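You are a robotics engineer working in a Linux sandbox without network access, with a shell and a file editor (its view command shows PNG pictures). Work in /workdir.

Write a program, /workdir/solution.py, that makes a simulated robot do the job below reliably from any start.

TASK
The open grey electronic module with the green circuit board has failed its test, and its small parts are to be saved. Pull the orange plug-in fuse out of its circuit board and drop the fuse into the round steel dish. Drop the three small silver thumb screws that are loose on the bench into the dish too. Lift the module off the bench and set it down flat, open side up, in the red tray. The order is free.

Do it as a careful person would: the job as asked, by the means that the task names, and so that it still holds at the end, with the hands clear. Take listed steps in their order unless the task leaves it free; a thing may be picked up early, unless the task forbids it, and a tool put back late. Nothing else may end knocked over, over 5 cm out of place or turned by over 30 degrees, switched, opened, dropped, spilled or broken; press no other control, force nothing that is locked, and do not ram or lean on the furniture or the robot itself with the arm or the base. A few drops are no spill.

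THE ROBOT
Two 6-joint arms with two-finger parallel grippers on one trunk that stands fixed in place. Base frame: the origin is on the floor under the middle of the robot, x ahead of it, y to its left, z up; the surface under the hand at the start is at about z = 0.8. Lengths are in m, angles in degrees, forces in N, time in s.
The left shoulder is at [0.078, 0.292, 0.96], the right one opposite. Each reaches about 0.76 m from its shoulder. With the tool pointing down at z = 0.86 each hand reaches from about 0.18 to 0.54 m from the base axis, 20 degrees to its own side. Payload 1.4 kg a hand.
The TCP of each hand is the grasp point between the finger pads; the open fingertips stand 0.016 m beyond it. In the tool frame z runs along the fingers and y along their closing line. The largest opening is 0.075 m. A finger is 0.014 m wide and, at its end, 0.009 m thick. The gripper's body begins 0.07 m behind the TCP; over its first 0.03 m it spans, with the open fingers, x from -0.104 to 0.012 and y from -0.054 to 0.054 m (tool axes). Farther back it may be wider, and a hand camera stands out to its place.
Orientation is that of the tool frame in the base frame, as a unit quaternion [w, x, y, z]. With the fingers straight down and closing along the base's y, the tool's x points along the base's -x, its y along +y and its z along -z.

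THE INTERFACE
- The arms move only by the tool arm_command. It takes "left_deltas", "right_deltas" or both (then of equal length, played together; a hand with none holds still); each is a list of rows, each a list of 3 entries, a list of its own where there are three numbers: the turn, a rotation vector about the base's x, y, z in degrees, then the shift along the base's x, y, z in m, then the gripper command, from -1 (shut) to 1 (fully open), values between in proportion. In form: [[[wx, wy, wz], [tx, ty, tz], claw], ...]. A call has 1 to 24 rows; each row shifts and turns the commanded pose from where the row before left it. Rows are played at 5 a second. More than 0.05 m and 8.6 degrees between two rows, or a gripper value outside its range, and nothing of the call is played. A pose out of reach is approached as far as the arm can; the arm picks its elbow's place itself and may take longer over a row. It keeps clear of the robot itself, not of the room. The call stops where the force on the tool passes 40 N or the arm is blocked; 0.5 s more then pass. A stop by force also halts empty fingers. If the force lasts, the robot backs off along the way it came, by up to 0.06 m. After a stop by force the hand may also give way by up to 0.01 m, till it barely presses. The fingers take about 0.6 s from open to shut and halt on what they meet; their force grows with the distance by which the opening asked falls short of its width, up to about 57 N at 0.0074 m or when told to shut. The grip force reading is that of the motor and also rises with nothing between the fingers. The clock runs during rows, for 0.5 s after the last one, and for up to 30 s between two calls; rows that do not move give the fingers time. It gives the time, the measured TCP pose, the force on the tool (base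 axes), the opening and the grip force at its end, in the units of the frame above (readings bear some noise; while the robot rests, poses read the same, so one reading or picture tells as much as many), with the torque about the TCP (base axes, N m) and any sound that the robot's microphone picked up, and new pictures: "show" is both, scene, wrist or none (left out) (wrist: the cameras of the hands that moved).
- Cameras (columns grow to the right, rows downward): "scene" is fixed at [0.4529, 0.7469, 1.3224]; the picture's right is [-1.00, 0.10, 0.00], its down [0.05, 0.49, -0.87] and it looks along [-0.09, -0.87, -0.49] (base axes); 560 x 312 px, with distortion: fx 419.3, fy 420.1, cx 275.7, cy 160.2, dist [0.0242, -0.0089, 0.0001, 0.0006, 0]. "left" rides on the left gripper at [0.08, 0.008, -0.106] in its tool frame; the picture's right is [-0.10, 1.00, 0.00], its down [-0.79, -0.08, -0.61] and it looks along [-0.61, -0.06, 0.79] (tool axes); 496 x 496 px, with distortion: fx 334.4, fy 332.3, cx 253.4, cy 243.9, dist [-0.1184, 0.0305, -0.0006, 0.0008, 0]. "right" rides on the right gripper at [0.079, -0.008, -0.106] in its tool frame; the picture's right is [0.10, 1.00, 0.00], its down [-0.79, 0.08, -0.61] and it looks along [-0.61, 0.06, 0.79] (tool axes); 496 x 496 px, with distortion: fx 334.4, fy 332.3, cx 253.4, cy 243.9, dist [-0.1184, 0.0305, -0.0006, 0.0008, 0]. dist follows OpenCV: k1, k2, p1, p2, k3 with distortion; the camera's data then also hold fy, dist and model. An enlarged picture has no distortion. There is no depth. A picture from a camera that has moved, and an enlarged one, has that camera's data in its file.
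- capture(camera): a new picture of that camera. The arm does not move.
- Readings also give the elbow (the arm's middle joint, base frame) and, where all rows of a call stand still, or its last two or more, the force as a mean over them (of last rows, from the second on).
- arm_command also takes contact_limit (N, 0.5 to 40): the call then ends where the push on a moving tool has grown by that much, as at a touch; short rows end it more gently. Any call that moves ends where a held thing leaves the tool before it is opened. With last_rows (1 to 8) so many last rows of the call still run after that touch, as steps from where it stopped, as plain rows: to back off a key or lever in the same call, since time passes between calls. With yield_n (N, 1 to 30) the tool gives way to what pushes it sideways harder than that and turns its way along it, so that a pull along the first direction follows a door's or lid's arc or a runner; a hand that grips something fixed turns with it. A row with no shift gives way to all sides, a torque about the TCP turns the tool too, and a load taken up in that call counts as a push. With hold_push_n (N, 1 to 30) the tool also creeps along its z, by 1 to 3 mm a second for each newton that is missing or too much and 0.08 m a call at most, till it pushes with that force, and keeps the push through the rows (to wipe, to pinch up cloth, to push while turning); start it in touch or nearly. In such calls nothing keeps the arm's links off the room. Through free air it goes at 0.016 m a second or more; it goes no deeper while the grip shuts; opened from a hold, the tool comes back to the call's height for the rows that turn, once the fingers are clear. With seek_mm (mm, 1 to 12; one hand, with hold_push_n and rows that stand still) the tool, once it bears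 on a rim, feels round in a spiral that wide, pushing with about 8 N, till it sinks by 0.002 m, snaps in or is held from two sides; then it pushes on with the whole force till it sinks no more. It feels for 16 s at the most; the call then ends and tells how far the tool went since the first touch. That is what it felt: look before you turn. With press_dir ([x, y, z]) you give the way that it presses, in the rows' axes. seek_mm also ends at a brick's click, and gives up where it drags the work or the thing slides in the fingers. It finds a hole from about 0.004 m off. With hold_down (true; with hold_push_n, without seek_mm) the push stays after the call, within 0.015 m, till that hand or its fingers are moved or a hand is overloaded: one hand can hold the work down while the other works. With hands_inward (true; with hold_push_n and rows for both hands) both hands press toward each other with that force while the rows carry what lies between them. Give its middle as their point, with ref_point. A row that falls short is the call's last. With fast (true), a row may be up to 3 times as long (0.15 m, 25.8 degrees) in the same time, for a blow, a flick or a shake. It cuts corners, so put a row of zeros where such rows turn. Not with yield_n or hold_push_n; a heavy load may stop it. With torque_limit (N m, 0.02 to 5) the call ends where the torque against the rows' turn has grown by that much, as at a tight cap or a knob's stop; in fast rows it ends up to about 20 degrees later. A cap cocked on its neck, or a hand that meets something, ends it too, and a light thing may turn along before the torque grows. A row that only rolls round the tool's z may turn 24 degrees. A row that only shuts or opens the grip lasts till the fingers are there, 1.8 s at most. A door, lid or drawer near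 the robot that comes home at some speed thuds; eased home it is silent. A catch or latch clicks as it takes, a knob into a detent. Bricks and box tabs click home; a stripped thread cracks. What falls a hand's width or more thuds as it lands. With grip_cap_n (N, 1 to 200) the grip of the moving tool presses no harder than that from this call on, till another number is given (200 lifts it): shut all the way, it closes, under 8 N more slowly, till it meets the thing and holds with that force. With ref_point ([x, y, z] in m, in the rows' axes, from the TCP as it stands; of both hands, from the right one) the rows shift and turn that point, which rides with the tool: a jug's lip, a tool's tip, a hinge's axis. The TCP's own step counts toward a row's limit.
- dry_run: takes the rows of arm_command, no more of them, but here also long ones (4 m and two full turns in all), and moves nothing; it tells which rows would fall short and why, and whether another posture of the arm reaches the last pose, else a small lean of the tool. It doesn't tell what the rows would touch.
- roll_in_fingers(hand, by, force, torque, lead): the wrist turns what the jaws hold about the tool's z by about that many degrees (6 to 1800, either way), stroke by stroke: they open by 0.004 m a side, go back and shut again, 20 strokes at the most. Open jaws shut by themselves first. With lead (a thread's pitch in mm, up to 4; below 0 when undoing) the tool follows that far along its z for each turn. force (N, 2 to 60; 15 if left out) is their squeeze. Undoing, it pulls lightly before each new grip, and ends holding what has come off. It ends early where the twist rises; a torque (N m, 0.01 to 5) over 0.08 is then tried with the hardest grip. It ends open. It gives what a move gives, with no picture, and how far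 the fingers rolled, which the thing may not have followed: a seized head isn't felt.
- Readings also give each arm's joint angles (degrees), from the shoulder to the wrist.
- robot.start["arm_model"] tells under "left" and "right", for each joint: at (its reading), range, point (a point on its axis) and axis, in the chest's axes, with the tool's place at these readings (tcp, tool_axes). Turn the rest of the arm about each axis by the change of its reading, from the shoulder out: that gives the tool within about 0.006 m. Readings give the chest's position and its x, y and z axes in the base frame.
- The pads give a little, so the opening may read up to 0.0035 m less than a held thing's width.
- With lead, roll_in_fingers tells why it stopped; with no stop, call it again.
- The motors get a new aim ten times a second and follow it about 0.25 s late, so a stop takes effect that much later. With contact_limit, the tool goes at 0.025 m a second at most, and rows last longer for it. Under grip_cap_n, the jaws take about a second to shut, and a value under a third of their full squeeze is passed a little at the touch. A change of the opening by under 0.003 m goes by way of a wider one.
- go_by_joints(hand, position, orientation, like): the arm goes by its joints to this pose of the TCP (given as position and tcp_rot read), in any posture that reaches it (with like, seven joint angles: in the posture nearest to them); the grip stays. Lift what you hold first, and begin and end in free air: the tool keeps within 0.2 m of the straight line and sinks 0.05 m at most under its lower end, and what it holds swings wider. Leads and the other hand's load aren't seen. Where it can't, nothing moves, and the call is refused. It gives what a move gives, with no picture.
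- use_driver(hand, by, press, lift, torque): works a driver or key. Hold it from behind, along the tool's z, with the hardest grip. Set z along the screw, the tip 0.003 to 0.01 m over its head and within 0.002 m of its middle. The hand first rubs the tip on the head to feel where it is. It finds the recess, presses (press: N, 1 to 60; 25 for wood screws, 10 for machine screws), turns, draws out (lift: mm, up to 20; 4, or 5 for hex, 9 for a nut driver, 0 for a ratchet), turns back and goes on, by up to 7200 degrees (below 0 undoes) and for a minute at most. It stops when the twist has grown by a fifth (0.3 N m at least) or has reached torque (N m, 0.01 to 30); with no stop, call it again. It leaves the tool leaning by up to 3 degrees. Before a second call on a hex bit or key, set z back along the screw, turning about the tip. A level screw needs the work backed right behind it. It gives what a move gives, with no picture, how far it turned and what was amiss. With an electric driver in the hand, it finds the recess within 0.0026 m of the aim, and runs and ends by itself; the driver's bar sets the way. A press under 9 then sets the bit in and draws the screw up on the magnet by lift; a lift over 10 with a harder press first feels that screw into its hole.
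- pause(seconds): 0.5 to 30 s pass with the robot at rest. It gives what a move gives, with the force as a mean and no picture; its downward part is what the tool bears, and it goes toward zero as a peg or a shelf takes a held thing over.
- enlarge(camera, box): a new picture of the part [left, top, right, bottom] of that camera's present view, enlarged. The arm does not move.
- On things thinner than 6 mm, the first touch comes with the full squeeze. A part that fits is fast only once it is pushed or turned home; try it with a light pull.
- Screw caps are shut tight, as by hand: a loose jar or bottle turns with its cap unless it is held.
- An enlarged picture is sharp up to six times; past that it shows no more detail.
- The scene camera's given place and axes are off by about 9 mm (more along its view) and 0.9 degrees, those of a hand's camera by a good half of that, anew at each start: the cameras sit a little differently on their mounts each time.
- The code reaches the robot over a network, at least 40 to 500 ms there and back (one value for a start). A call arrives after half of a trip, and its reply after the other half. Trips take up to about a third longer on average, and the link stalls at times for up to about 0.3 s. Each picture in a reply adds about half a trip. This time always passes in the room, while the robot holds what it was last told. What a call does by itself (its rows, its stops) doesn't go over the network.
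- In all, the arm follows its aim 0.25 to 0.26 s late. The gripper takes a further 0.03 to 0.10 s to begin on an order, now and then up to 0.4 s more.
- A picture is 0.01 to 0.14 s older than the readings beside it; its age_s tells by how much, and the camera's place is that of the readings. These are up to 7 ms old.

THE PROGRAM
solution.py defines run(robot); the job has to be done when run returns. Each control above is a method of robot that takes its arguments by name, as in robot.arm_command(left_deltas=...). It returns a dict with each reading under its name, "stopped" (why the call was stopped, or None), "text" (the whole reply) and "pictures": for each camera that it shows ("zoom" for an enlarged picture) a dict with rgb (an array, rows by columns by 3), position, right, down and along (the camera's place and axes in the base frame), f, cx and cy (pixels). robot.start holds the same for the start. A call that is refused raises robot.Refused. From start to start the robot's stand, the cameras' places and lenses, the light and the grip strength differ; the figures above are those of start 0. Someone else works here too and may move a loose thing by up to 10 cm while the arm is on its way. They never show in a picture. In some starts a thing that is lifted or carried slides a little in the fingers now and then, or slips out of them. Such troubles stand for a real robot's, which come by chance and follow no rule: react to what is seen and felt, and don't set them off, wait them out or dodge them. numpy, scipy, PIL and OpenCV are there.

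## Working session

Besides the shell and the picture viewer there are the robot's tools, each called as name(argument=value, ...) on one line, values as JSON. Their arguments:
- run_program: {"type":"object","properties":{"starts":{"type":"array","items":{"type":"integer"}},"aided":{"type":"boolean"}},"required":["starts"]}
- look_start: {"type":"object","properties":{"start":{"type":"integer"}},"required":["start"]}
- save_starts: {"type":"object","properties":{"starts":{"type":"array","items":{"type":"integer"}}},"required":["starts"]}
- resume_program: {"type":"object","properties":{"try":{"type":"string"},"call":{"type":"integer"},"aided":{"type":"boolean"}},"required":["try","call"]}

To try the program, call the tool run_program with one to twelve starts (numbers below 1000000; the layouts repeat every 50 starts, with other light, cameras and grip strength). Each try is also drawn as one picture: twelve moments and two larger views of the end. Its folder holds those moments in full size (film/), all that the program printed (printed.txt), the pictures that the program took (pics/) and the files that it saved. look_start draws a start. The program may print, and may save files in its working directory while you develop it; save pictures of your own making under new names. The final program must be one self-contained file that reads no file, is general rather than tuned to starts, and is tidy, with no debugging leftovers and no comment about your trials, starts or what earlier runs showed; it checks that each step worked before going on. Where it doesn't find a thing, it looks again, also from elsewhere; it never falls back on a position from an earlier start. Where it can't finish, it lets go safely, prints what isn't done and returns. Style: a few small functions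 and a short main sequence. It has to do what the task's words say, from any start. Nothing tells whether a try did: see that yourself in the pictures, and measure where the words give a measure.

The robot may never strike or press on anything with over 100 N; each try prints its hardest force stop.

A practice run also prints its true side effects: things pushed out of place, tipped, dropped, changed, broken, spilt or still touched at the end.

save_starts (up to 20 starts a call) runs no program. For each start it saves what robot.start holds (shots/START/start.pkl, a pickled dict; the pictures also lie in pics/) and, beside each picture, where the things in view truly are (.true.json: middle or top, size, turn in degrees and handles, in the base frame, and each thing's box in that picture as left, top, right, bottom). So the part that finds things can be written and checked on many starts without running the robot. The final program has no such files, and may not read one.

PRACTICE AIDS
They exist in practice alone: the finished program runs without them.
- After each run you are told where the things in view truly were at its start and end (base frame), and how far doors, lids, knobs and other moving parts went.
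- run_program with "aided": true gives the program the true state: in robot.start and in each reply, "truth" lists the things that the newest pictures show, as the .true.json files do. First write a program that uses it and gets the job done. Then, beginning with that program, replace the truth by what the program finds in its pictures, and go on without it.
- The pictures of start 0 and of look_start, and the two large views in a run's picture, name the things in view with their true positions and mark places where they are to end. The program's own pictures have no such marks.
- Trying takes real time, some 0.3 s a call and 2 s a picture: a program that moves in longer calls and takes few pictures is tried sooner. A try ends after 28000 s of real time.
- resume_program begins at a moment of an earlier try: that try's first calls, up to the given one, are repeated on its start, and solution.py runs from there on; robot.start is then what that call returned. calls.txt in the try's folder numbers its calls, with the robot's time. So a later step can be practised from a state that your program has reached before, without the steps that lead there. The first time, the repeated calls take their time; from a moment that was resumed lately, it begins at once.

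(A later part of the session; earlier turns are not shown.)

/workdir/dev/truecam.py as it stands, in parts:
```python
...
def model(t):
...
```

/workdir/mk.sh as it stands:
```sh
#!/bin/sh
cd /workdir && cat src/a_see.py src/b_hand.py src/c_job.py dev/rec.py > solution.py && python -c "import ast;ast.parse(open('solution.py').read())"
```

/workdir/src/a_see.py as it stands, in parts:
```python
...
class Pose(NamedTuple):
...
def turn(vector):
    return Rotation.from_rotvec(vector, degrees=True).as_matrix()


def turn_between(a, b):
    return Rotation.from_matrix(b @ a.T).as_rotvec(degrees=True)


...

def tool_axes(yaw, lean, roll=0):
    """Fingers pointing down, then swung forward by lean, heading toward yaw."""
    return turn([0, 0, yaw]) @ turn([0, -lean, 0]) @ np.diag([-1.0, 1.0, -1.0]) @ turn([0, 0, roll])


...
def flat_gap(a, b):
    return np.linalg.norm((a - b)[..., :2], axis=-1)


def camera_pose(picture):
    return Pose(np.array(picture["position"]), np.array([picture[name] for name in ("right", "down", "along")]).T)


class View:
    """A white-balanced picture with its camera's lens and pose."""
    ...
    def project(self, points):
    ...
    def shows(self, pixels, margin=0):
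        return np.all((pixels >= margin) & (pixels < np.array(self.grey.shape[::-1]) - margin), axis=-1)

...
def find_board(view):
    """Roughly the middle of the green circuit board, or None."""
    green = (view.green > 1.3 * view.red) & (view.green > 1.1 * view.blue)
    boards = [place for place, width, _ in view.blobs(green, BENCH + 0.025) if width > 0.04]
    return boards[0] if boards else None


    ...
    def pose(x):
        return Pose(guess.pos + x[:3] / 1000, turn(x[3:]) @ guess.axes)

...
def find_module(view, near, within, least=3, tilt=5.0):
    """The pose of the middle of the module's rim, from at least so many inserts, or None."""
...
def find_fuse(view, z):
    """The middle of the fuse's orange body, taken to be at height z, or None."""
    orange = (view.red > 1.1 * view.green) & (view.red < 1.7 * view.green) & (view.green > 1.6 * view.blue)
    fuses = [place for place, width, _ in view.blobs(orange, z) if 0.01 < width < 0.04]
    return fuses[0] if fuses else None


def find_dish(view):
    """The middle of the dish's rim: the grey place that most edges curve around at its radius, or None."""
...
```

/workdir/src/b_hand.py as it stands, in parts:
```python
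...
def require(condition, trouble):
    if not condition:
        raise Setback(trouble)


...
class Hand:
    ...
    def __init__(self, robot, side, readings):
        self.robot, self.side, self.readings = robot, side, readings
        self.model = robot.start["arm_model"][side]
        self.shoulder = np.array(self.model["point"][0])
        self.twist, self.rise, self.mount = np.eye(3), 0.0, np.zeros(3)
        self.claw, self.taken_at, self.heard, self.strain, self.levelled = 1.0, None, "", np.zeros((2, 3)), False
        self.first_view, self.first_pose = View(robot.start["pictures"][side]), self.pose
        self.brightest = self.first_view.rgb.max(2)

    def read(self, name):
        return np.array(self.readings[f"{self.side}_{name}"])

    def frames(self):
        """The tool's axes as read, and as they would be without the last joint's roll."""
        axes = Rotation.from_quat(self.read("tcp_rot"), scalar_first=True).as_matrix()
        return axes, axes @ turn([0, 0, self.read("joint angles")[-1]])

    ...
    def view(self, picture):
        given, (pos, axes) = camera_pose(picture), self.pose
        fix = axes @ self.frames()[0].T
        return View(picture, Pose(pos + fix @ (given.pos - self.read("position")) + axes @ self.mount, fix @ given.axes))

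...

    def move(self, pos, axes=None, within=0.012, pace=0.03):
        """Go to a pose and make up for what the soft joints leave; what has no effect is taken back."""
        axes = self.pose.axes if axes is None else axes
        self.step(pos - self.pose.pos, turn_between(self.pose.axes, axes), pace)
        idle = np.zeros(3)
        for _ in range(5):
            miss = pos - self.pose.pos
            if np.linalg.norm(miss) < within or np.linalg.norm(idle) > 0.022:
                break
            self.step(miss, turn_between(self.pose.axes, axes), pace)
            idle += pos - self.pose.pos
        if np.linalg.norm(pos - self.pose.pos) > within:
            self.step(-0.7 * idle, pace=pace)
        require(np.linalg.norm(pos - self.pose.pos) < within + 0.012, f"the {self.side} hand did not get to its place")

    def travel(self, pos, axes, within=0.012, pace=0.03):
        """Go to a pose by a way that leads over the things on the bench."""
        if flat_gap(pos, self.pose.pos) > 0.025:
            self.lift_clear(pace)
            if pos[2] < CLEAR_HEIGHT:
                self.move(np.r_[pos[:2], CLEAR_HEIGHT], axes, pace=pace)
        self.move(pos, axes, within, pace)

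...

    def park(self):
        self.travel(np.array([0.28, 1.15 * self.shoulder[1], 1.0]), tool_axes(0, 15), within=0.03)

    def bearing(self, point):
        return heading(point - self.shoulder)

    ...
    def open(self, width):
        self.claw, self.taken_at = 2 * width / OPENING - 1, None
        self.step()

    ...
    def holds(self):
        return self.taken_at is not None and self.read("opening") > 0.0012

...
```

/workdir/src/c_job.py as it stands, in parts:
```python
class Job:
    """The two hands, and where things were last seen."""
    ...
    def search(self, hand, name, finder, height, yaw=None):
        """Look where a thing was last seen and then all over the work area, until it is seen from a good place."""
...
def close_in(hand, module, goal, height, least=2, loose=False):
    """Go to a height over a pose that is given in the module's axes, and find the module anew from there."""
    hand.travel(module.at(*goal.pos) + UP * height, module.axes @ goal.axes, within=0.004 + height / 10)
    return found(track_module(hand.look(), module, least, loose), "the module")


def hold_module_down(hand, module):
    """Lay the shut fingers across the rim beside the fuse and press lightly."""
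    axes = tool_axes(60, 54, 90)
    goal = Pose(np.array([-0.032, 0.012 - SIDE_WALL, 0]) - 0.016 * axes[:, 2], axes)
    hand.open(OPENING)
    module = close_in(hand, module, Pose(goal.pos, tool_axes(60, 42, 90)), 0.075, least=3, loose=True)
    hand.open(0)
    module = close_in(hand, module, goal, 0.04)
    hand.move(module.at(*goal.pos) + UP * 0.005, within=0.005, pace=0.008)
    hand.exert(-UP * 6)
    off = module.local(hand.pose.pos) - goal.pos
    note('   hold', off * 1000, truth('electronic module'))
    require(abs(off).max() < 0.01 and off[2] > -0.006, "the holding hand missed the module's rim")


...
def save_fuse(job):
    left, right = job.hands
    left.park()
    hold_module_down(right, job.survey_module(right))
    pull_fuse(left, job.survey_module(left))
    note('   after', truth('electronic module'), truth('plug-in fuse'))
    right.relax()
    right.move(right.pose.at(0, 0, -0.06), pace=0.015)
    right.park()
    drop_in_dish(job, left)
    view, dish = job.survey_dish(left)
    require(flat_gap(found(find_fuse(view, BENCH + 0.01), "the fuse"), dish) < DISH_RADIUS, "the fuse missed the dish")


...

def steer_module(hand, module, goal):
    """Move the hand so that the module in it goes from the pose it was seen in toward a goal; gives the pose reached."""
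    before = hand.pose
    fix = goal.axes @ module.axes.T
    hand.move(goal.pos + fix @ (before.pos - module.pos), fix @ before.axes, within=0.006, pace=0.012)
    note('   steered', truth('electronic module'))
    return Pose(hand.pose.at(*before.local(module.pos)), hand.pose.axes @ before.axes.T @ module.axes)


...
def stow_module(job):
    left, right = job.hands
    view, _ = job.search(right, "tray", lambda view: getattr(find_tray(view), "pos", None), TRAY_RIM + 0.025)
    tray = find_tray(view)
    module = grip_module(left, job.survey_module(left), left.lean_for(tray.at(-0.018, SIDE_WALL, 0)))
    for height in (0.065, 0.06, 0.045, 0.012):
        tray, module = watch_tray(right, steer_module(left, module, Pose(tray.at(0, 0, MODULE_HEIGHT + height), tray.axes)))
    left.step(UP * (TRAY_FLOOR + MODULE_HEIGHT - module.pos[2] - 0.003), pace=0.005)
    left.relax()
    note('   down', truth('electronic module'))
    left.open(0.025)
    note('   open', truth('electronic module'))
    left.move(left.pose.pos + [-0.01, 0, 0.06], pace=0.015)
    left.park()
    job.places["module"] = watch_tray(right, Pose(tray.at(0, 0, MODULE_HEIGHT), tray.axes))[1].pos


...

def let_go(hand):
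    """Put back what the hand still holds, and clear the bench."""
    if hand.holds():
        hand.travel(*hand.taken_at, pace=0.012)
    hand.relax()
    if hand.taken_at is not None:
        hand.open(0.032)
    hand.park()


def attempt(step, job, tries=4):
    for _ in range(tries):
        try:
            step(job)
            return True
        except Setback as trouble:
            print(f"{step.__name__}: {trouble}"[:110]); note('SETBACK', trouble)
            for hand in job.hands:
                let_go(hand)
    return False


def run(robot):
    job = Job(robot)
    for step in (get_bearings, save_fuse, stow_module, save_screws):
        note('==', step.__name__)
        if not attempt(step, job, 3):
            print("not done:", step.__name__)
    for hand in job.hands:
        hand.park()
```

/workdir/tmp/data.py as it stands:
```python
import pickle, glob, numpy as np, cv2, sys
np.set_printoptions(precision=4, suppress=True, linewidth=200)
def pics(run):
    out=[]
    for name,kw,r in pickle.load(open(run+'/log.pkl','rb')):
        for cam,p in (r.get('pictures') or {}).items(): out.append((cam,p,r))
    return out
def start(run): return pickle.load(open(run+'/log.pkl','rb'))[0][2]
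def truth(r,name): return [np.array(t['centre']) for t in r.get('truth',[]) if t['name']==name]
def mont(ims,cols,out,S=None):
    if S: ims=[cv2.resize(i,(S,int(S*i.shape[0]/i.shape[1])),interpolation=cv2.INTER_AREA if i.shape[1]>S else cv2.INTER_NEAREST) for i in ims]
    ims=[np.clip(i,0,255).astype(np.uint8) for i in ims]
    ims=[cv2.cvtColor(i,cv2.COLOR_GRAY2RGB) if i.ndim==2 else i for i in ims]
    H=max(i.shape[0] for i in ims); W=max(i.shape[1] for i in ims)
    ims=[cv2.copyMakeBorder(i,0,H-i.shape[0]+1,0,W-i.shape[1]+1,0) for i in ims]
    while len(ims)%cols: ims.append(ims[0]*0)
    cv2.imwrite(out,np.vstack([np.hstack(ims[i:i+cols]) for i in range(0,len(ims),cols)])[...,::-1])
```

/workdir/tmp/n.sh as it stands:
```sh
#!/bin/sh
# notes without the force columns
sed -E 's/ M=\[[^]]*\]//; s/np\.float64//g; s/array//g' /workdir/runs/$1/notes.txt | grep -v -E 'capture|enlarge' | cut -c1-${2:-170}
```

```bash
cd /workdir && for s in 0 11 12 13; do echo "-- $s"; sh tmp/n.sh 014_start$s 110 | sed -n '/== save_fuse/,/== stow/p' | grep -E 'track|SETBACK|hold|   fuse|module right' | head -9; done; sh tmp/n.sh 014_start3 200 | sed -n '/== stow_module/,/SETBACK/p' | tail -14;  sh tmp/n.sh 014_start0 200 | sed -n '/== stow_module/,/SETBACK/p' | tail -7
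```

```text
-- 0
   module right [0.4048 0.2307 0.86  ] [-0.1658  0.0418 -0.9693]
   track 3 5.3 [0.4114 0.2336 0.8731] [ 4.  -3.1 -2.3]
   track 2 43.1 [0.4137 0.2254 0.8728] [ 4.2  0.  -7.9]
SETBACK the module is not to be seen
   module right [0.4039 0.2305 0.8609] [-0.0308  0.0135 -0.9903]
   track 3 5.3 [0.4124 0.2342 0.8724] [ 3.9 -3.5 -2.4]
   track 2 46.3 [0.4143 0.2258 0.8724] [ 4.2 -0.2 -8.2]
SETBACK the module is not to be seen
   module right [0.4044 0.2306 0.8603] [-0.0642  0.1195 -0.9063]
-- 11
   module right [0.4437 0.1957 0.8611] [-0.3508 -0.1997  2.6882]
SETBACK the module is not to be seen
   module right [0.4427 0.1965 0.8605] [-0.1506 -0.202   2.9359]
SETBACK the module is not to be seen
   module right [0.4428 0.1966 0.8602] [0.0179 0.0449 3.0479]
SETBACK the module is not to be seen
-- 12
   module right [0.39   0.2511 0.8606] [-0.4079 -0.1888  4.4364]
SETBACK the module is not to be seen
   module right [0.3883 0.2505 0.8601] [-0.2476 -0.0759  4.6445]
SETBACK the module is not to be seen
   module right [0.3886 0.251  0.86  ] [-0.158   0.1154  4.6356]
SETBACK the module is not to be seen
-- 13
   module right [0.4541 0.1287 0.8596] [-0.096   0.2271 -1.1097]
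   track 3 6.6 [0.4542 0.1345 0.8752] [ 5.5 -0.8  0.5]
   track 3 0.8 [0.4528 0.1319 0.8755] [ 5.5 -1.6  0.6]
   hold [-2.8636 -0.5311  0.775 ] [([0.438, 0.12, 0.83], -90.0, 0)]
   track 2 0.3 [0.4578 0.1163 0.8599] [-0.1  0.2 -3.3]
   track 2 0.1 [0.4566 0.1162 0.8605] [-0.   0.1 -3.3]
   fuse [-2.2867 -0.4191 -0.0051]
SETBACK the fuse is not to be seen
   module right [0.4527 0.1251 0.8596] [-0.0773 -0.0636 -1.5532]
   module left [0.5031 0.1651 0.8601] [ 0.0854  0.0011 -1.5106]
  #76 t=107 L d=[0.0, 0.0, 0.0] p=[411.9, 162.6, 1044.9] rv=[-1.3, -21.3, 0.3] F=[-1.2, 1.2, -1.5] op=31.6 gf=0 
  #77 t=109 L d=[76.0, 91.0, -128.0] p=[491.2, 252.7, 921.7] rv=[-2.3, -54.5, -1.2] F=[0.5, -0.7, 1.7] op=31.6 gf=0 
   track 3 0.2 [0.5034 0.1629 0.8636] [-0.1 -0.2 -1.6]
  #79 t=112 L d=[-3.0, -1.0, -77.0] p=[486.7, 253.9, 844.0] rv=[-2.1, -54.1, -1.2] F=[0.2, -0.2, 1.9] op=31.6 gf=0 
  #80 t=114 L d=[0.0, 0.0, 0.0] p=[486.3, 253.5, 843.8] rv=[-2.3, -54.5, -1.2] F=[-1.0, 0.1, 2.4] op=3.8 gf=58 
  #81 t=116 L d=[19.0, -6.0, 26.0] p=[487.1, 252.6, 845.0] rv=[-2.5, -54.8, -1.2] F=[0.4, -0.6, -1.0] op=3.8 gf=58 
  #82 t=118 L d=[-0.0, 0.0, 67.0] p=[479.4, 254.8, 891.7] rv=[-1.9, -51.8, -1.7] F=[-0.2, 0.5, -7.5] op=3.8 gf=58 
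  #83 t=119 L d=[8.0, -2.0, 20.0] p=[487.2, 253.0, 907.5] rv=[-1.8, -53.9, -1.4] F=[0.8, 0.7, -7.3] op=3.8 gf=58 
   steered [([0.484, 0.167, 0.89], -92.0, 1)]
  #84 t=124 L d=[241.0, -99.0, 2.0] p=[737.2, 157.5, 905.8] rv=[-1.5, -55.3, -1.7] F=[-3.6, 0.9, -4.0] op=3.8 gf=58 
  #85 t=126 L d=[-9.0, -3.0, 4.0] p=[724.1, 155.9, 883.2] rv=[-1.3, -51.7, -0.6] F=[9.9, -1.9, -6.0] op=3.8 gf=58 
  #86 t=127 L d=[-3.0, 1.0, -18.0] p=[720.0, 156.1, 872.6] rv=[-1.7, -52.6, -0.6] F=[11.3, -2.2, -4.3] op=3.8 gf=58 
SETBACK the left hand did not get to its place
   search right tray [0.68  0.07  0.865] [0.6371 0.126  0.803 ]
  #97 t=148 R d=[-28.0, 40.0, -4.0] p=[451.9, -0.9, 1078.9] rv=[11.0, -36.1, 35.5] F=[-5.7, -4.1, -3.6] op=0.0 gf=44 
   search right tray [0.6371 0.126  0.865 ] [0.637  0.1251 0.803 ]
  #99 t=149 L d=[39.0, 147.0, -10.0] p=[314.1, 66.1, 1034.8] rv=[-6.6, -15.0, -41.6] F=[1.9, -0.2, -0.6] op=35.7 gf=0 {'left hand out of reach, approached as far as the arm can': 'row 1 (row 1: the ar
  #100 t=150 L d=[39.0, 147.0, -10.0] p=[314.1, 66.1, 1034.8] rv=[-6.6, -15.0, -41.6] F=[1.3, -1.1, 0.0] op=35.7 gf=0 {'left hand out of reach, approached as far as the arm can': 'row 1 (row 1: the ar
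  #101 t=151 L d=[-27.0, -103.0, 7.0] p=[313.4, 65.9, 1034.9] rv=[-6.6, -15.0, -41.5] F=[1.0, 1.2, -1.3] op=35.7 gf=0 {'left hand out of reach, approached as far as the arm can': 'row 1 (row 1: the ar
SETBACK the left hand did not get to its place
```

```bash
cd /workdir && grep -m1 '#99' runs/014_start0/notes.txt | cut -c150-460; grep -E 'level|mount' runs/014_start{0,11,12,13,3}/notes.txt | grep right | cut -c6-120; cat > tmp/t9.py <<'EOF'
import sys; sys.path.insert(0,'tmp')
from data import *
def note(*a): pass
exec(open('src/a_see.py').read())
ims=[]
for run in sorted(glob.glob('runs/01[2-4]_*')):
    n=0
    for k,(c,p,r) in enumerate(pics(run)):
        t=truth(r,'plug-in fuse'); d=truth(r,'steel parts dish')
        if c!='left' or not t or not d or flat_gap(t[0],d[0])>0.06 or t[0][2]>0.83: continue
        v=View(p); f=find_fuse(v,0.82); px=v.project(t[0]).round().astype(int)
        if not v.shows(px,45) or n: continue
        n+=1
        crop=v.rgb[px[1]-40:px[1]+40,px[0]-40:px[0]+40]; o=(crop[...,0]-crop[...,2]); m=o>0.7*o.max()
        print(run,k,f,np.median(crop[m],0).round()); ims.append(crop)
mont(ims,10,'tmp/a.png',140)
EOF
python tmp/t9.py
```

```text
hand out of reach, approached as far as the arm can': 'row 1 (row 1: the arm would meet the other arm; short by 0.02 m and 6.0 degrees)'}
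014_start0/notes.txt:   mount right [-6.0503 -6.6644 10.8009] 0.18316034446823679
014_start0/notes.txt:   level right [-0.8151  2.862   0.4795] -0.0034669983353696754
014_start11/notes.txt:   mount right [-6.8197  3.207   9.8173] 0.22365991770636914
014_start11/notes.txt:   level right [0.0916 5.4941 0.0037] -0.006726994376585416
014_start12/notes.txt:   mount right [ 7.2149  0.6705 -2.8658] 0.14684061524274783
014_start12/notes.txt:   level right [-0.8665  5.6117  0.5964] -0.011193229421875284
014_start13/notes.txt:   mount right [-3.9918 -3.3859  9.3095] 0.21192115983610646
014_start13/notes.txt:   level right [ 1.3731  3.3449 -0.7014] -0.003956411970324036
014_start3/notes.txt:   mount right [ 4.0264  3.7601 -2.2531] 0.06907363178911406
014_start3/notes.txt:   level right [-0.3187 -0.8832  0.1741] 0.0052744967969655665
runs/012_start3 26 [ 0.4814 -0.0522  0.82  ] [251. 211. 127.]
runs/013_start0 25 [0.3674 0.0189 0.82  ] [246. 190. 107.]
runs/013_start1 27 [ 0.4216 -0.0579  0.82  ] [242. 194. 119.]
runs/013_start3 25 [ 0.4715 -0.0475  0.82  ] [251. 210. 127.]
runs/014_start0 33 [0.355  0.0345 0.82  ] [238. 183.  99.]
runs/014_start13 23 None [232. 187. 121.]
runs/014_start14 25 [0.4116 0.017  0.82  ] [250. 218. 143.]
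runs/014_start3 25 [ 0.4748 -0.0506  0.82  ] [250. 202. 124.]
```

View /workdir/tmp/a.png

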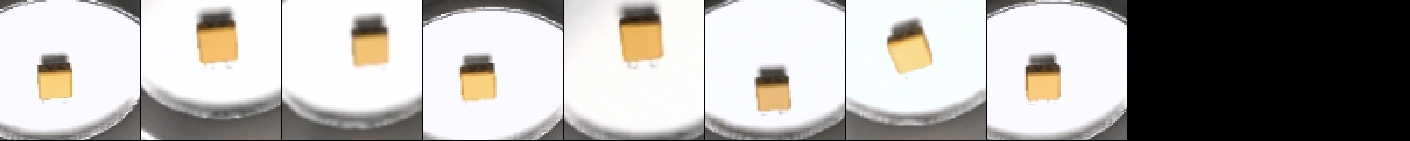

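```bash
cd /workdir && cat > tmp/t10.py <<'EOF'
import sys,re; sys.path.insert(0,'tmp')
from data import *
def note(*a): pass
exec(open('src/a_see.py').read())
for run in ['runs/014_start%d'%s for s in (0,3,11,12,13,14)]+['runs/013_start1']:
    N=open(run+'/notes.txt').read()
    tw=turn(np.array(re.search(r'level right \[(.*?)\]',N).group(1).split(),float))
    mount=np.array(re.search(r'mount right \[(.*?)\]',N).group(1).split(),float)/1000
    for k,(c,p,r) in enumerate(pics(run)):
        q=r['right_joint angles']
        R=Rotation.from_quat(r['right_tcp_rot'],scalar_first=True).as_matrix()
        if c=='right' and abs(R[2,1])>0.5:
            out=[]
            for name,U in (('none',None),('now',R@turn([0,0,q[-1]])),('neg',R@turn([0,0,-q[-1]])),('tool',R)):
                fix=np.eye(3) if U is None else U@tw@U.T
                g=camera_pose(p); t=np.array(r['right_position'])
                v=View(p,Pose(t+fix@(g.pos-t)+fix@R@mount,fix@g.axes))
                b=find_board(v); m=find_module(v,np.r_[b[:2],0.86],0.1,tilt=8) if b is not None else None
                out.append((name,None if m is None else turn_between(np.eye(3),m.axes).round(1).tolist()))
            print(run[5:],np.round(q[-3:]),turn_between(np.eye(3),tw).round(1),out); break
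EOF
python tmp/t10.py
```

```text
Traceback (most recent call last):
  File "/workdir/tmp/t10.py", line 10, in <module>
    q=r['right_joint angles']
      ~^^^^^^^^^^^^^^^^^^^^^^
KeyError: 'right_joint angles'
```

```bash
cd /workdir && python - <<'EOF'
s=open('tmp/t10.py').read()
s=s.replace("""    for k,(c,p,r) in enumerate(pics(run)):
        q=r[""","""    r={}
    for nm,kw,rep in pickle.load(open(run+'/log.pkl','rb')):
        r.update(rep)
        if nm!='capture': continue
        c=kw['camera']; p=rep['pictures'][c]
        q=r[""")
open('tmp/t10.py','w').write(s)
EOF
python tmp/t10.py; python - <<'EOF'
import pickle
L=pickle.load(open('/workdir/runs/014_start0/log.pkl','rb'))
for nm in ('capture','enlarge','arm_command'):
    print(nm,[k for k in next(r for n,kw,r in L if n==nm).keys()])
EOF
```

```text
014_start0 [20. 86. 82.] [-0.8  2.9  0.5] [('none', [1.5, -2.1, -1.8]), ('now', [4.0, -3.2, -2.2]), ('neg', [-0.3, 0.3, -1.4]), ('tool', [3.3, -0.3, -0.3])]
014_start3 [27. 72. 69.] [-0.3 -0.9  0.2] [('none', [-0.8, 0.8, -0.9]), ('now', [-1.8, 1.5, -1.6]), ('neg', [-0.1, 0.7, -1.2]), ('tool', [-0.8, 0.9, -1.7])]
014_start11 [21. 82. 74.] [0.1 5.5 0. ] [('none', [3.1, -3.6, 2.2]), ('now', None), ('neg', [-0.9, -0.3, 2.8]), ('tool', [5.2, -0.6, 5.9])]
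014_start12 [24. 87. 79.] [-0.9  5.6  0.6] [('none', None), ('now', None), ('neg', [-0.3, -0.2, 4.6]), ('tool', [6.6, -1.1, 7.5])]
014_start13 [15. 76. 72.] [ 1.4  3.3 -0.7] [('none', [2.6, -0.3, -1.7]), ('now', [5.5, -0.8, 0.5]), ('neg', [-0.8, 0.8, -1.5]), ('tool', [2.4, 1.8, 1.1])]
014_start14 [17. 79. 80.] [ 1.4 -1.3 -0.8] [('none', [0.1, 4.1, -4.0]), ('now', [-1.0, 5.1, -2.7]), ('neg', [0.2, 2.4, -4.5]), ('tool', [-1.8, 3.7, -4.4])]
013_start1 [-1. 65. 69.] [-0.7 -0.2  0.4] [('none', [-1.1, -0.4, 0.7]), ('now', [-1.0, -0.4, -0.1]), ('neg', [-0.4, 0.3, 0.9]), ('tool', [-0.4, -0.3, 0.1])]
capture ['stopped', 'text', 'taken', 'truth', 'pictures']
enlarge ['stopped', 'text', '1.85 times; it has an f, cx and cy of its own', 'truth', 'pictures']
arm_command ['stopped', 'text', 't', 'left_position', 'left_tcp_rot', 'left_wrist_force', 'left_mean force', 'left_moment', 'left_opening', 'left_gripper_force', 'left_joint angles', 'left_elbow', 'right_position', 'right_tcp_rot', 'right_wrist_force', 'right_mean force', 'right_moment', 'right_opening', 'right_gripper_force', 'right_joint angles', 'right_elbow', "left joints allow a turn about the tool's z of", 'chest position', 'chest axes', 'truth', 'pictures']
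```

```bash
cd /workdir && python - <<'EOF'
import pickle,numpy as np
S=pickle.load(open('/workdir/runs/014_start0/log.pkl','rb'))[0][2]
for h in ('left','right'):
    m=S['arm_model'][h]; print(h,np.round(m['axis'][-1],2),np.round(m['tool_axes'],2).tolist(),m['range'])

a=open('src/a_see.py').read()
a=a.replace("(view.red > 1.1 * view.green) & (view.red < 1.7 * view.green) & (view.green > 1.6 * view.blue)","(view.red > 1.07 * view.green) & (view.red < 1.7 * view.green) & (view.green > 1.35 * view.blue)")
open('src/a_see.py','w').write(a)

b=open('src/b_hand.py').read()
b=b.replace('''        return axes, axes @ turn([0, 0, self.read("joint angles")[-1]])''','''        roll = self.read("joint angles")[-1] * np.dot(self.model["axis"][-1], self.model["tool_axes"][2])
        return axes, axes @ turn([0, 0, -roll])''')
old=b[b.index('    def move('):b.index('    def travel(')]
new='''    def move(self, pos, axes=None, within=0.012, pace=0.03):
        """Go to a pose and make up for what the soft joints leave, but never by so much as to shove or press."""
        axes = self.pose.axes if axes is None else axes
        self.step(pos - self.pose.pos, turn_between(self.pose.axes, axes), pace)
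        idle = np.zeros(3)
        for _ in range(6):
            miss = pos - self.pose.pos
            if np.linalg.norm(miss) < within or max(-idle[2], np.linalg.norm(idle[:2])) > 0.024:
                break
            self.step(miss, turn_between(self.pose.axes, axes), pace)
            idle += pos - self.pose.pos
        if np.linalg.norm(pos - self.pose.pos) > within and idle[2] < -0.012:
            self.step(-0.7 * idle, pace=pace)
        require(np.linalg.norm(pos - self.pose.pos) < within + 0.012, f"the {self.side} hand did not get to its place")

'''
b=b.replace(old,new)
b=b.replace('''    def park(self):
        self.travel(np.array([0.28, 1.15 * self.shoulder[1], 1.0]), tool_axes(0, 15), within=0.03)
''','''    def park(self):
        spot = np.array([0.28, 1.15 * self.shoulder[1], 1.0])
        if np.linalg.norm(spot - self.pose.pos) > 0.04:
            self.travel(spot, tool_axes(0, 15), within=0.03)
''')
open('src/b_hand.py','w').write(b)

c=open('src/c_job.py').read()
c=c.replace('''    module = close_in(hand, module, Pose(goal.pos, tool_axes(60, 42, 90)), 0.075, least=3, loose=True)
''','''    module = close_in(hand, module, Pose(goal.pos, tool_axes(60, 45, 90)), 0.075, loose=True)
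''')
c=c.replace('''    left.park()
    hold_module_down''','''    hold_module_down''')
c=c.replace('''def steer_module(hand, module, goal):''','''def steer_module(hand, module, goal, within=0.01):''')
c=c.replace("fix @ before.axes, within=0.006, pace=0.012)","fix @ before.axes, within, pace=0.012)")
c=c.replace("for height in (0.065, 0.06, 0.045, 0.012):","for height in (0.07, 0.05, 0.015):")
old=c[c.index('def let_go'):]
new='''def let_go(hand):
    """Put back what the hand still holds, and clear the bench."""
    for release in (
        lambda: hand.holds() and hand.travel(*hand.taken_at, pace=0.012),
        hand.relax,
        lambda: hand.taken_at is not None and hand.open(0.032),
        hand.park,
    ):
        try:
            release()
        except Setback as trouble:
            print("letting go:", trouble)


def attempt(step, job, tries=4):
    for _ in range(tries):
        try:
            step(job)
            return True
        except Setback as trouble:
            print(f"{step.__name__}: {trouble}"[:110]); note('SETBACK', trouble)
        finally:
            for hand in job.hands:
                let_go(hand)
    return False


def run(robot):
    job = Job(robot)
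    for step in (get_bearings, save_fuse, stow_module, save_screws):
        note('==', step.__name__)
        if not attempt(step, job, 3):
            print("not done:", step.__name__)
'''
c=c.replace(old,new)
open('src/c_job.py','w').write(c)
EOF
./mk.sh
```

```text
left [0. 0. 1.] [[-1.0, 0.0, 0.0], [0.0, 1.0, -0.0], [-0.0, -0.0, -1.0]] [[-148.0, 173.0], [-88.0, 118.0], [0.0, 0.0], [2.0, 175.0], [-88.0, 88.0], [2.0, 178.0], [-118.0, 118.0]]
right [ 0.    0.01 -1.  ] [[-1.0, -0.0, -0.0], [-0.0, 1.0, 0.01], [0.0, 0.01, -1.0]] [[-148.0, 173.0], [-88.0, 118.0], [0.0, 0.0], [2.0, 175.0], [-88.0, 88.0], [2.0, 178.0], [-118.0, 118.0]]
```

run_program(starts=[3,11,12,15,16,17], aided=true)

```text
start 3: the program ran to its end; ended at 251 s after 187 calls; force stops 0; side effects: none; picture: runs/015_start3/film.png
truly, at the start (base frame, m): electronic module middle [0.488, 0.17, 0.83], turned -90.0 degrees; plug-in fuse middle [0.496, 0.13, 0.828], turned -90.0 degrees; steel parts dish middle [0.48, -0.04, 0.821], turned -90.0 degrees; lid thumb screw middle [0.43, -0.17, 0.813], turned -90.0 degrees; lid thumb screw middle [0.51, -0.18, 0.813], turned -90.0 degrees; lid thumb screw middle [0.59, -0.16, 0.813], turned -90.0 degrees; reject tray middle [0.73, 0.07, 0.82], turned -90.0 degrees; left bench drawer middle [0.47, -0.15, 0.675], slid to 0.0 (shut 0.0, open 0.36)
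truly, at the end (base frame, m): electronic module middle [0.712, 0.075, 0.834], turned -90.0 degrees; plug-in fuse middle [0.481, -0.035, 0.819], turned -122.0 degrees; steel parts dish middle [0.48, -0.04, 0.821], turned -90.0 degrees; lid thumb screw middle [0.501, -0.042, 0.82], turned 167.0 degrees; lid thumb screw middle [0.441, -0.072, 0.821], turned -51.0 degrees; lid thumb screw middle [0.503, -0.011, 0.827], turned -123.0 degrees; reject tray middle [0.73, 0.07, 0.82], turned -90.0 degrees; left bench drawer middle [0.47, -0.15, 0.675], slid to 0.0 (shut 0.0, open 0.36)
truly, parts that move: left bench drawer slides from 0 (shut) to 360 (open) mm: 0 at the start, 0 to 0 on the way, 0 at the end; contact pins slides from 0 (shut) to 2 (open) mm: -0 at the start, -0 to -0 on the way, -0 at the end; bench scale tare button slides from 0 (shut) to 2 (open) mm: -0 at the start, -0 to -0 on the way, -0 at the end

start 11: the program ran to its end; ended at 240 s after 186 calls; force stops 0; side effects: none; picture: runs/015_start11/film.png
truly, at the start (base frame, m): electronic module middle [0.438, 0.17, 0.83], turned -90.0 degrees; plug-in fuse middle [0.446, 0.13, 0.828], turned -90.0 degrees; steel parts dish middle [0.43, -0.04, 0.821], turned -90.0 degrees; lid thumb screw middle [0.38, -0.17, 0.813], turned -90.0 degrees; lid thumb screw middle [0.46, -0.18, 0.813], turned -90.0 degrees; lid thumb screw middle [0.54, -0.16, 0.813], turned -90.0 degrees; reject tray middle [0.68, 0.07, 0.82], turned -90.0 degrees; red nest clamp middle [0.66, -0.579, 1.022], turned to 95.0 degrees (shut -2.0, open 95.0)
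truly, at the end (base frame, m): electronic module middle [0.669, 0.07, 0.834], turned -90.0 degrees; plug-in fuse middle [0.429, -0.045, 0.819], turned -136.0 degrees; steel parts dish middle [0.43, -0.04, 0.821], turned -90.0 degrees; lid thumb screw middle [0.448, -0.07, 0.819], turned -51.0 degrees; lid thumb screw middle [0.457, -0.065, 0.82], turned -129.0 degrees; lid thumb screw middle [0.445, -0.032, 0.827], turned -86.0 degrees; reject tray middle [0.68, 0.07, 0.82], turned -90.0 degrees; left bench drawer middle [0.42, -0.15, 0.675], slid to 0.0 (shut 0.0, open 0.36)
truly, parts that move: red nest clamp turns from -2 (shut) to 95 (open) degrees: 95 at the start, 95 to 95 on the way, 95 at the end; left bench drawer slides from 0 (shut) to 360 (open) mm: 0 at the start, 0 to 0 on the way, 0 at the end; contact pins slides from 0 (shut) to 2 (open) mm: -0 at the start, -0 to -0 on the way, -0 at the end; bench scale tare button slides from 0 (shut) to 2 (open) mm: -0 at the start, -0 to -0 on the way, -0 at the end

start 12: the program ran to its end; ended at 259 s after 184 calls; force stops 0; side effects: none; picture: runs/015_start12/film.png
truly, at the start (base frame, m): electronic module middle [0.388, 0.22, 0.83], turned -90.0 degrees; plug-in fuse middle [0.396, 0.18, 0.828], turned -90.0 degrees; steel parts dish middle [0.38, 0.01, 0.821], turned -90.0 degrees; lid thumb screw middle [0.33, -0.12, 0.813], turned -90.0 degrees; lid thumb screw middle [0.41, -0.13, 0.813], turned -90.0 degrees; lid thumb screw middle [0.49, -0.11, 0.813], turned -90.0 degrees; reject tray middle [0.63, 0.12, 0.82], turned -90.0 degrees; left bench drawer middle [0.37, -0.1, 0.675], slid to 0.0 (shut 0.0, open 0.36); red nest clamp middle [0.61, -0.529,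 1.022], turned to 95.0 degrees (shut -2.0, open 95.0); ink pad middle [0.81, -0.165, 0.808], turned -90.0 degrees; rubber stamp middle [0.68, -0.63, 0.839], turned -90.0 degrees
truly, at the end (base frame, m): electronic module middle [0.612, 0.119, 0.834], turned -90.0 degrees; plug-in fuse middle [0.398, 0.018, 0.819], turned -141.0 degrees; steel parts dish middle [0.38, 0.01, 0.821], turned -90.0 degrees; lid thumb screw middle [0.344, -0.022, 0.82], turned -43.0 degrees; lid thumb screw middle [0.343, 0.003, 0.82], turned 60.0 degrees; lid thumb screw middle [0.37, 0.012, 0.82], turned -43.0 degrees; reject tray middle [0.63, 0.12, 0.82], turned -90.0 degrees; red nest clamp middle [0.61, -0.529, 1.022], turned to 95.0 degrees (shut -2.0, open 95.0)
truly, parts that move: left bench drawer slides from 0 (shut) to 360 (open) mm: 0 at the start, 0 to 0 on the way, 0 at the end; red nest clamp turns from -2 (shut) to 95 (open) degrees: 95 at the start, 95 to 95 on the way, 95 at the end

start 15: the program ran to its end; ended at 466 s after 314 calls; force stops 0; side effects: none; picture: runs/015_start15/film.png
truly, at the start (base frame, m): electronic module middle [0.488, 0.17, 0.83], turned -90.0 degrees; plug-in fuse middle [0.496, 0.13, 0.828], turned -90.0 degrees; steel parts dish middle [0.48, -0.04, 0.821], turned -90.0 degrees; lid thumb screw middle [0.43, -0.17, 0.813], turned -90.0 degrees; lid thumb screw middle [0.51, -0.18, 0.813], turned -90.0 degrees; lid thumb screw middle [0.59, -0.16, 0.813], turned -90.0 degrees; reject tray middle [0.73, 0.07, 0.82], turned -90.0 degrees; left bench drawer middle [0.47, -0.15, 0.675], slid to 0.0 (shut 0.0, open 0.36)
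truly, at the end (base frame, m): electronic module middle [0.709, 0.072, 0.834], turned -90.0 degrees; plug-in fuse middle [0.717, 0.032, 0.832], turned -90.0 degrees; steel parts dish middle [0.48, -0.04, 0.821], turned -90.0 degrees; lid thumb screw middle [0.451, -0.058, 0.82], turned -58.0 degrees; lid thumb screw middle [0.482, -0.043, 0.82], turned -50.0 degrees; lid thumb screw middle [0.48, 0.0, 0.82], turned -86.0 degrees; reject tray middle [0.73, 0.07, 0.82], turned -90.0 degrees; left bench drawer middle [0.47, -0.15, 0.675], slid to 0.0 (shut 0.0, open 0.36)
truly, parts that move: left bench drawer slides from 0 (shut) to 360 (open) mm: 0 at the start, 0 to 0 on the way, 0 at the end; contact pins slides from 0 (shut) to 2 (open) mm: -0 at the start, -0 to -0 on the way, -0 at the end; bench scale tare button slides from 0 (shut) to 2 (open) mm: -0 at the start, -0 to -0 on the way, -0 at the end; red nest clamp turns from -2 (shut) to 95 (open) degrees: 95 at the start, 95 to 95 on the way, 95 at the end
get_bearings: the dish is not to be seen
get_bearings: the dish is not to be seen
get_bearings: the dish is not to be seen
not done: get_bearings
save_fuse: the fingers did not shut on the fuse
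save_fuse: the fingers did not shut on the fuse
save_fuse: the fingers did not shut on the fuse
not done: save_fuse
stow_module: the left arm stopped in row 5 (left hand): the arm was blocked; the commanded pose is now the mea

start 16: the program ran to its end; ended at 400 s after 286 calls; force stops 0; side effects: none; picture: runs/015_start16/film.png
truly, at the start (base frame, m): electronic module middle [0.388, 0.17, 0.83], turned -90.0 degrees; plug-in fuse middle [0.396, 0.13, 0.828], turned -90.0 degrees; steel parts dish middle [0.38, -0.04, 0.821], turned -90.0 degrees; lid thumb screw middle [0.33, -0.17, 0.813], turned -90.0 degrees; lid thumb screw middle [0.41, -0.18, 0.813], turned -90.0 degrees; lid thumb screw middle [0.49, -0.16, 0.813], turned -90.0 degrees; reject tray middle [0.63, 0.07, 0.82], turned -90.0 degrees; left bench drawer middle [0.37, -0.15, 0.675], slid to 0.0 (shut 0.0, open 0.36)
truly, at the end (base frame, m): electronic module middle [0.62, 0.066, 0.834], turned -89.0 degrees; plug-in fuse middle [0.646, 0.022, 0.822], turned -89.0 degrees; steel parts dish middle [0.38, -0.04, 0.821], turned -90.0 degrees; lid thumb screw middle [0.387, -0.035, 0.82], turned -40.0 degrees; lid thumb screw middle [0.359, -0.08, 0.82], turned -32.0 degrees; lid thumb screw middle [0.373, -0.088, 0.82], turned -42.0 degrees; reject tray middle [0.63, 0.07, 0.82], turned -90.0 degrees; red nest clamp middle [0.61, -0.579, 1.022], turned to 95.0 degrees (shut -2.0, open 95.0)
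truly, parts that move: left bench drawer slides from 0 (shut) to 360 (open) mm: 0 at the start, 0 to 0 on the way, 0 at the end; red nest clamp turns from -2 (shut) to 95 (open) degrees: 95 at the start, 95 to 95 on the way, 95 at the end
get_bearings: the dish is not to be seen
get_bearings: the dish is not to be seen
get_bearings: the dish is not to be seen
not done: get_bearings
save_fuse: the dish is not to be seen
save_fuse: the fuse is not in its holder
save_fuse: the fuse is not in its holder
not done: save_fuse

start 17: the program ran to its end; ended at 292 s after 192 calls; force stops 0; side effects: none; picture: runs/015_start17/film.png
truly, at the start (base frame, m): electronic module middle [0.438, 0.17, 0.83], turned -90.0 degrees; plug-in fuse middle [0.446, 0.13, 0.828], turned -90.0 degrees; steel parts dish middle [0.43, -0.04, 0.821], turned -90.0 degrees; lid thumb screw middle [0.38, -0.17, 0.813], turned -90.0 degrees; lid thumb screw middle [0.46, -0.18, 0.813], turned -90.0 degrees; lid thumb screw middle [0.54, -0.16, 0.813], turned -90.0 degrees; reject tray middle [0.68, 0.07, 0.82], turned -90.0 degrees; left bench drawer middle [0.42, -0.15, 0.675], slid to 0.0 (shut 0.0, open 0.36)
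truly, at the end (base frame, m): electronic module middle [0.662, 0.07, 0.834], turned -89.0 degrees; plug-in fuse middle [0.432, -0.04, 0.819], turned -136.0 degrees; steel parts dish middle [0.43, -0.04, 0.821], turned -90.0 degrees; lid thumb screw middle [0.418, -0.055, 0.827], turned -36.0 degrees; lid thumb screw middle [0.433, -0.047, 0.83], turned -45.0 degrees; lid thumb screw middle [0.444, -0.013, 0.827], turned 131.0 degrees; reject tray middle [0.68, 0.07, 0.82], turned -90.0 degrees; left bench drawer middle [0.42, -0.15, 0.675], slid to 0.0 (shut 0.0, open 0.36)
truly, parts that move: left bench drawer slides from 0 (shut) to 360 (open) mm: 0 at the start, 0 to 0 on the way, 0 at the end; contact pins slides from 0 (shut) to 2 (open) mm: -0 at the start, -0 to -0 on the way, -0 at the end; bench scale tare button slides from 0 (shut) to 2 (open) mm: -0 at the start, -0 to -0 on the way, -0 at the end
```

```bash
cd /workdir && cat > tmp/t11.py <<'EOF'
import sys; sys.path.insert(0,'tmp')
from data import *
def note(*a): pass
exec(open('src/a_see.py').read())
ims=[]
for run in ('runs/015_start15','runs/015_start16'):
    n=0
    for k,(c,p,r) in enumerate(pics(run)):
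        if c!='left' or k<3: continue
        v=View(p); find_dish(v); s=find_dish.score; print(run,k,round(s[0],2),s[2]); n+=1
        if n in (1,2): ims+=[p['rgb'],np.clip(128+v.tint*600,0,255)]
        if n>3: break
mont(ims,4,'tmp/a.png',372)
EOF
python tmp/t11.py
```

```text
runs/015_start15 10 0.17 [ 0.6815 -0.1502  0.842 ]
runs/015_start15 11 0.22 [ 0.5047 -0.0767  0.842 ]
runs/015_start15 12 0.38 [ 0.5053 -0.0711  0.842 ]
runs/015_start15 13 0.2 [ 0.2388 -0.3411  0.842 ]
runs/015_start16 10 0.19 [ 0.5643 -0.1684  0.842 ]
runs/015_start16 11 0.23 [ 0.61   -0.1695  0.842 ]
runs/015_start16 12 0.71 [ 0.3737 -0.0314  0.842 ]
runs/015_start16 13 0.17 [ 0.2753 -0.2607  0.842 ]
```

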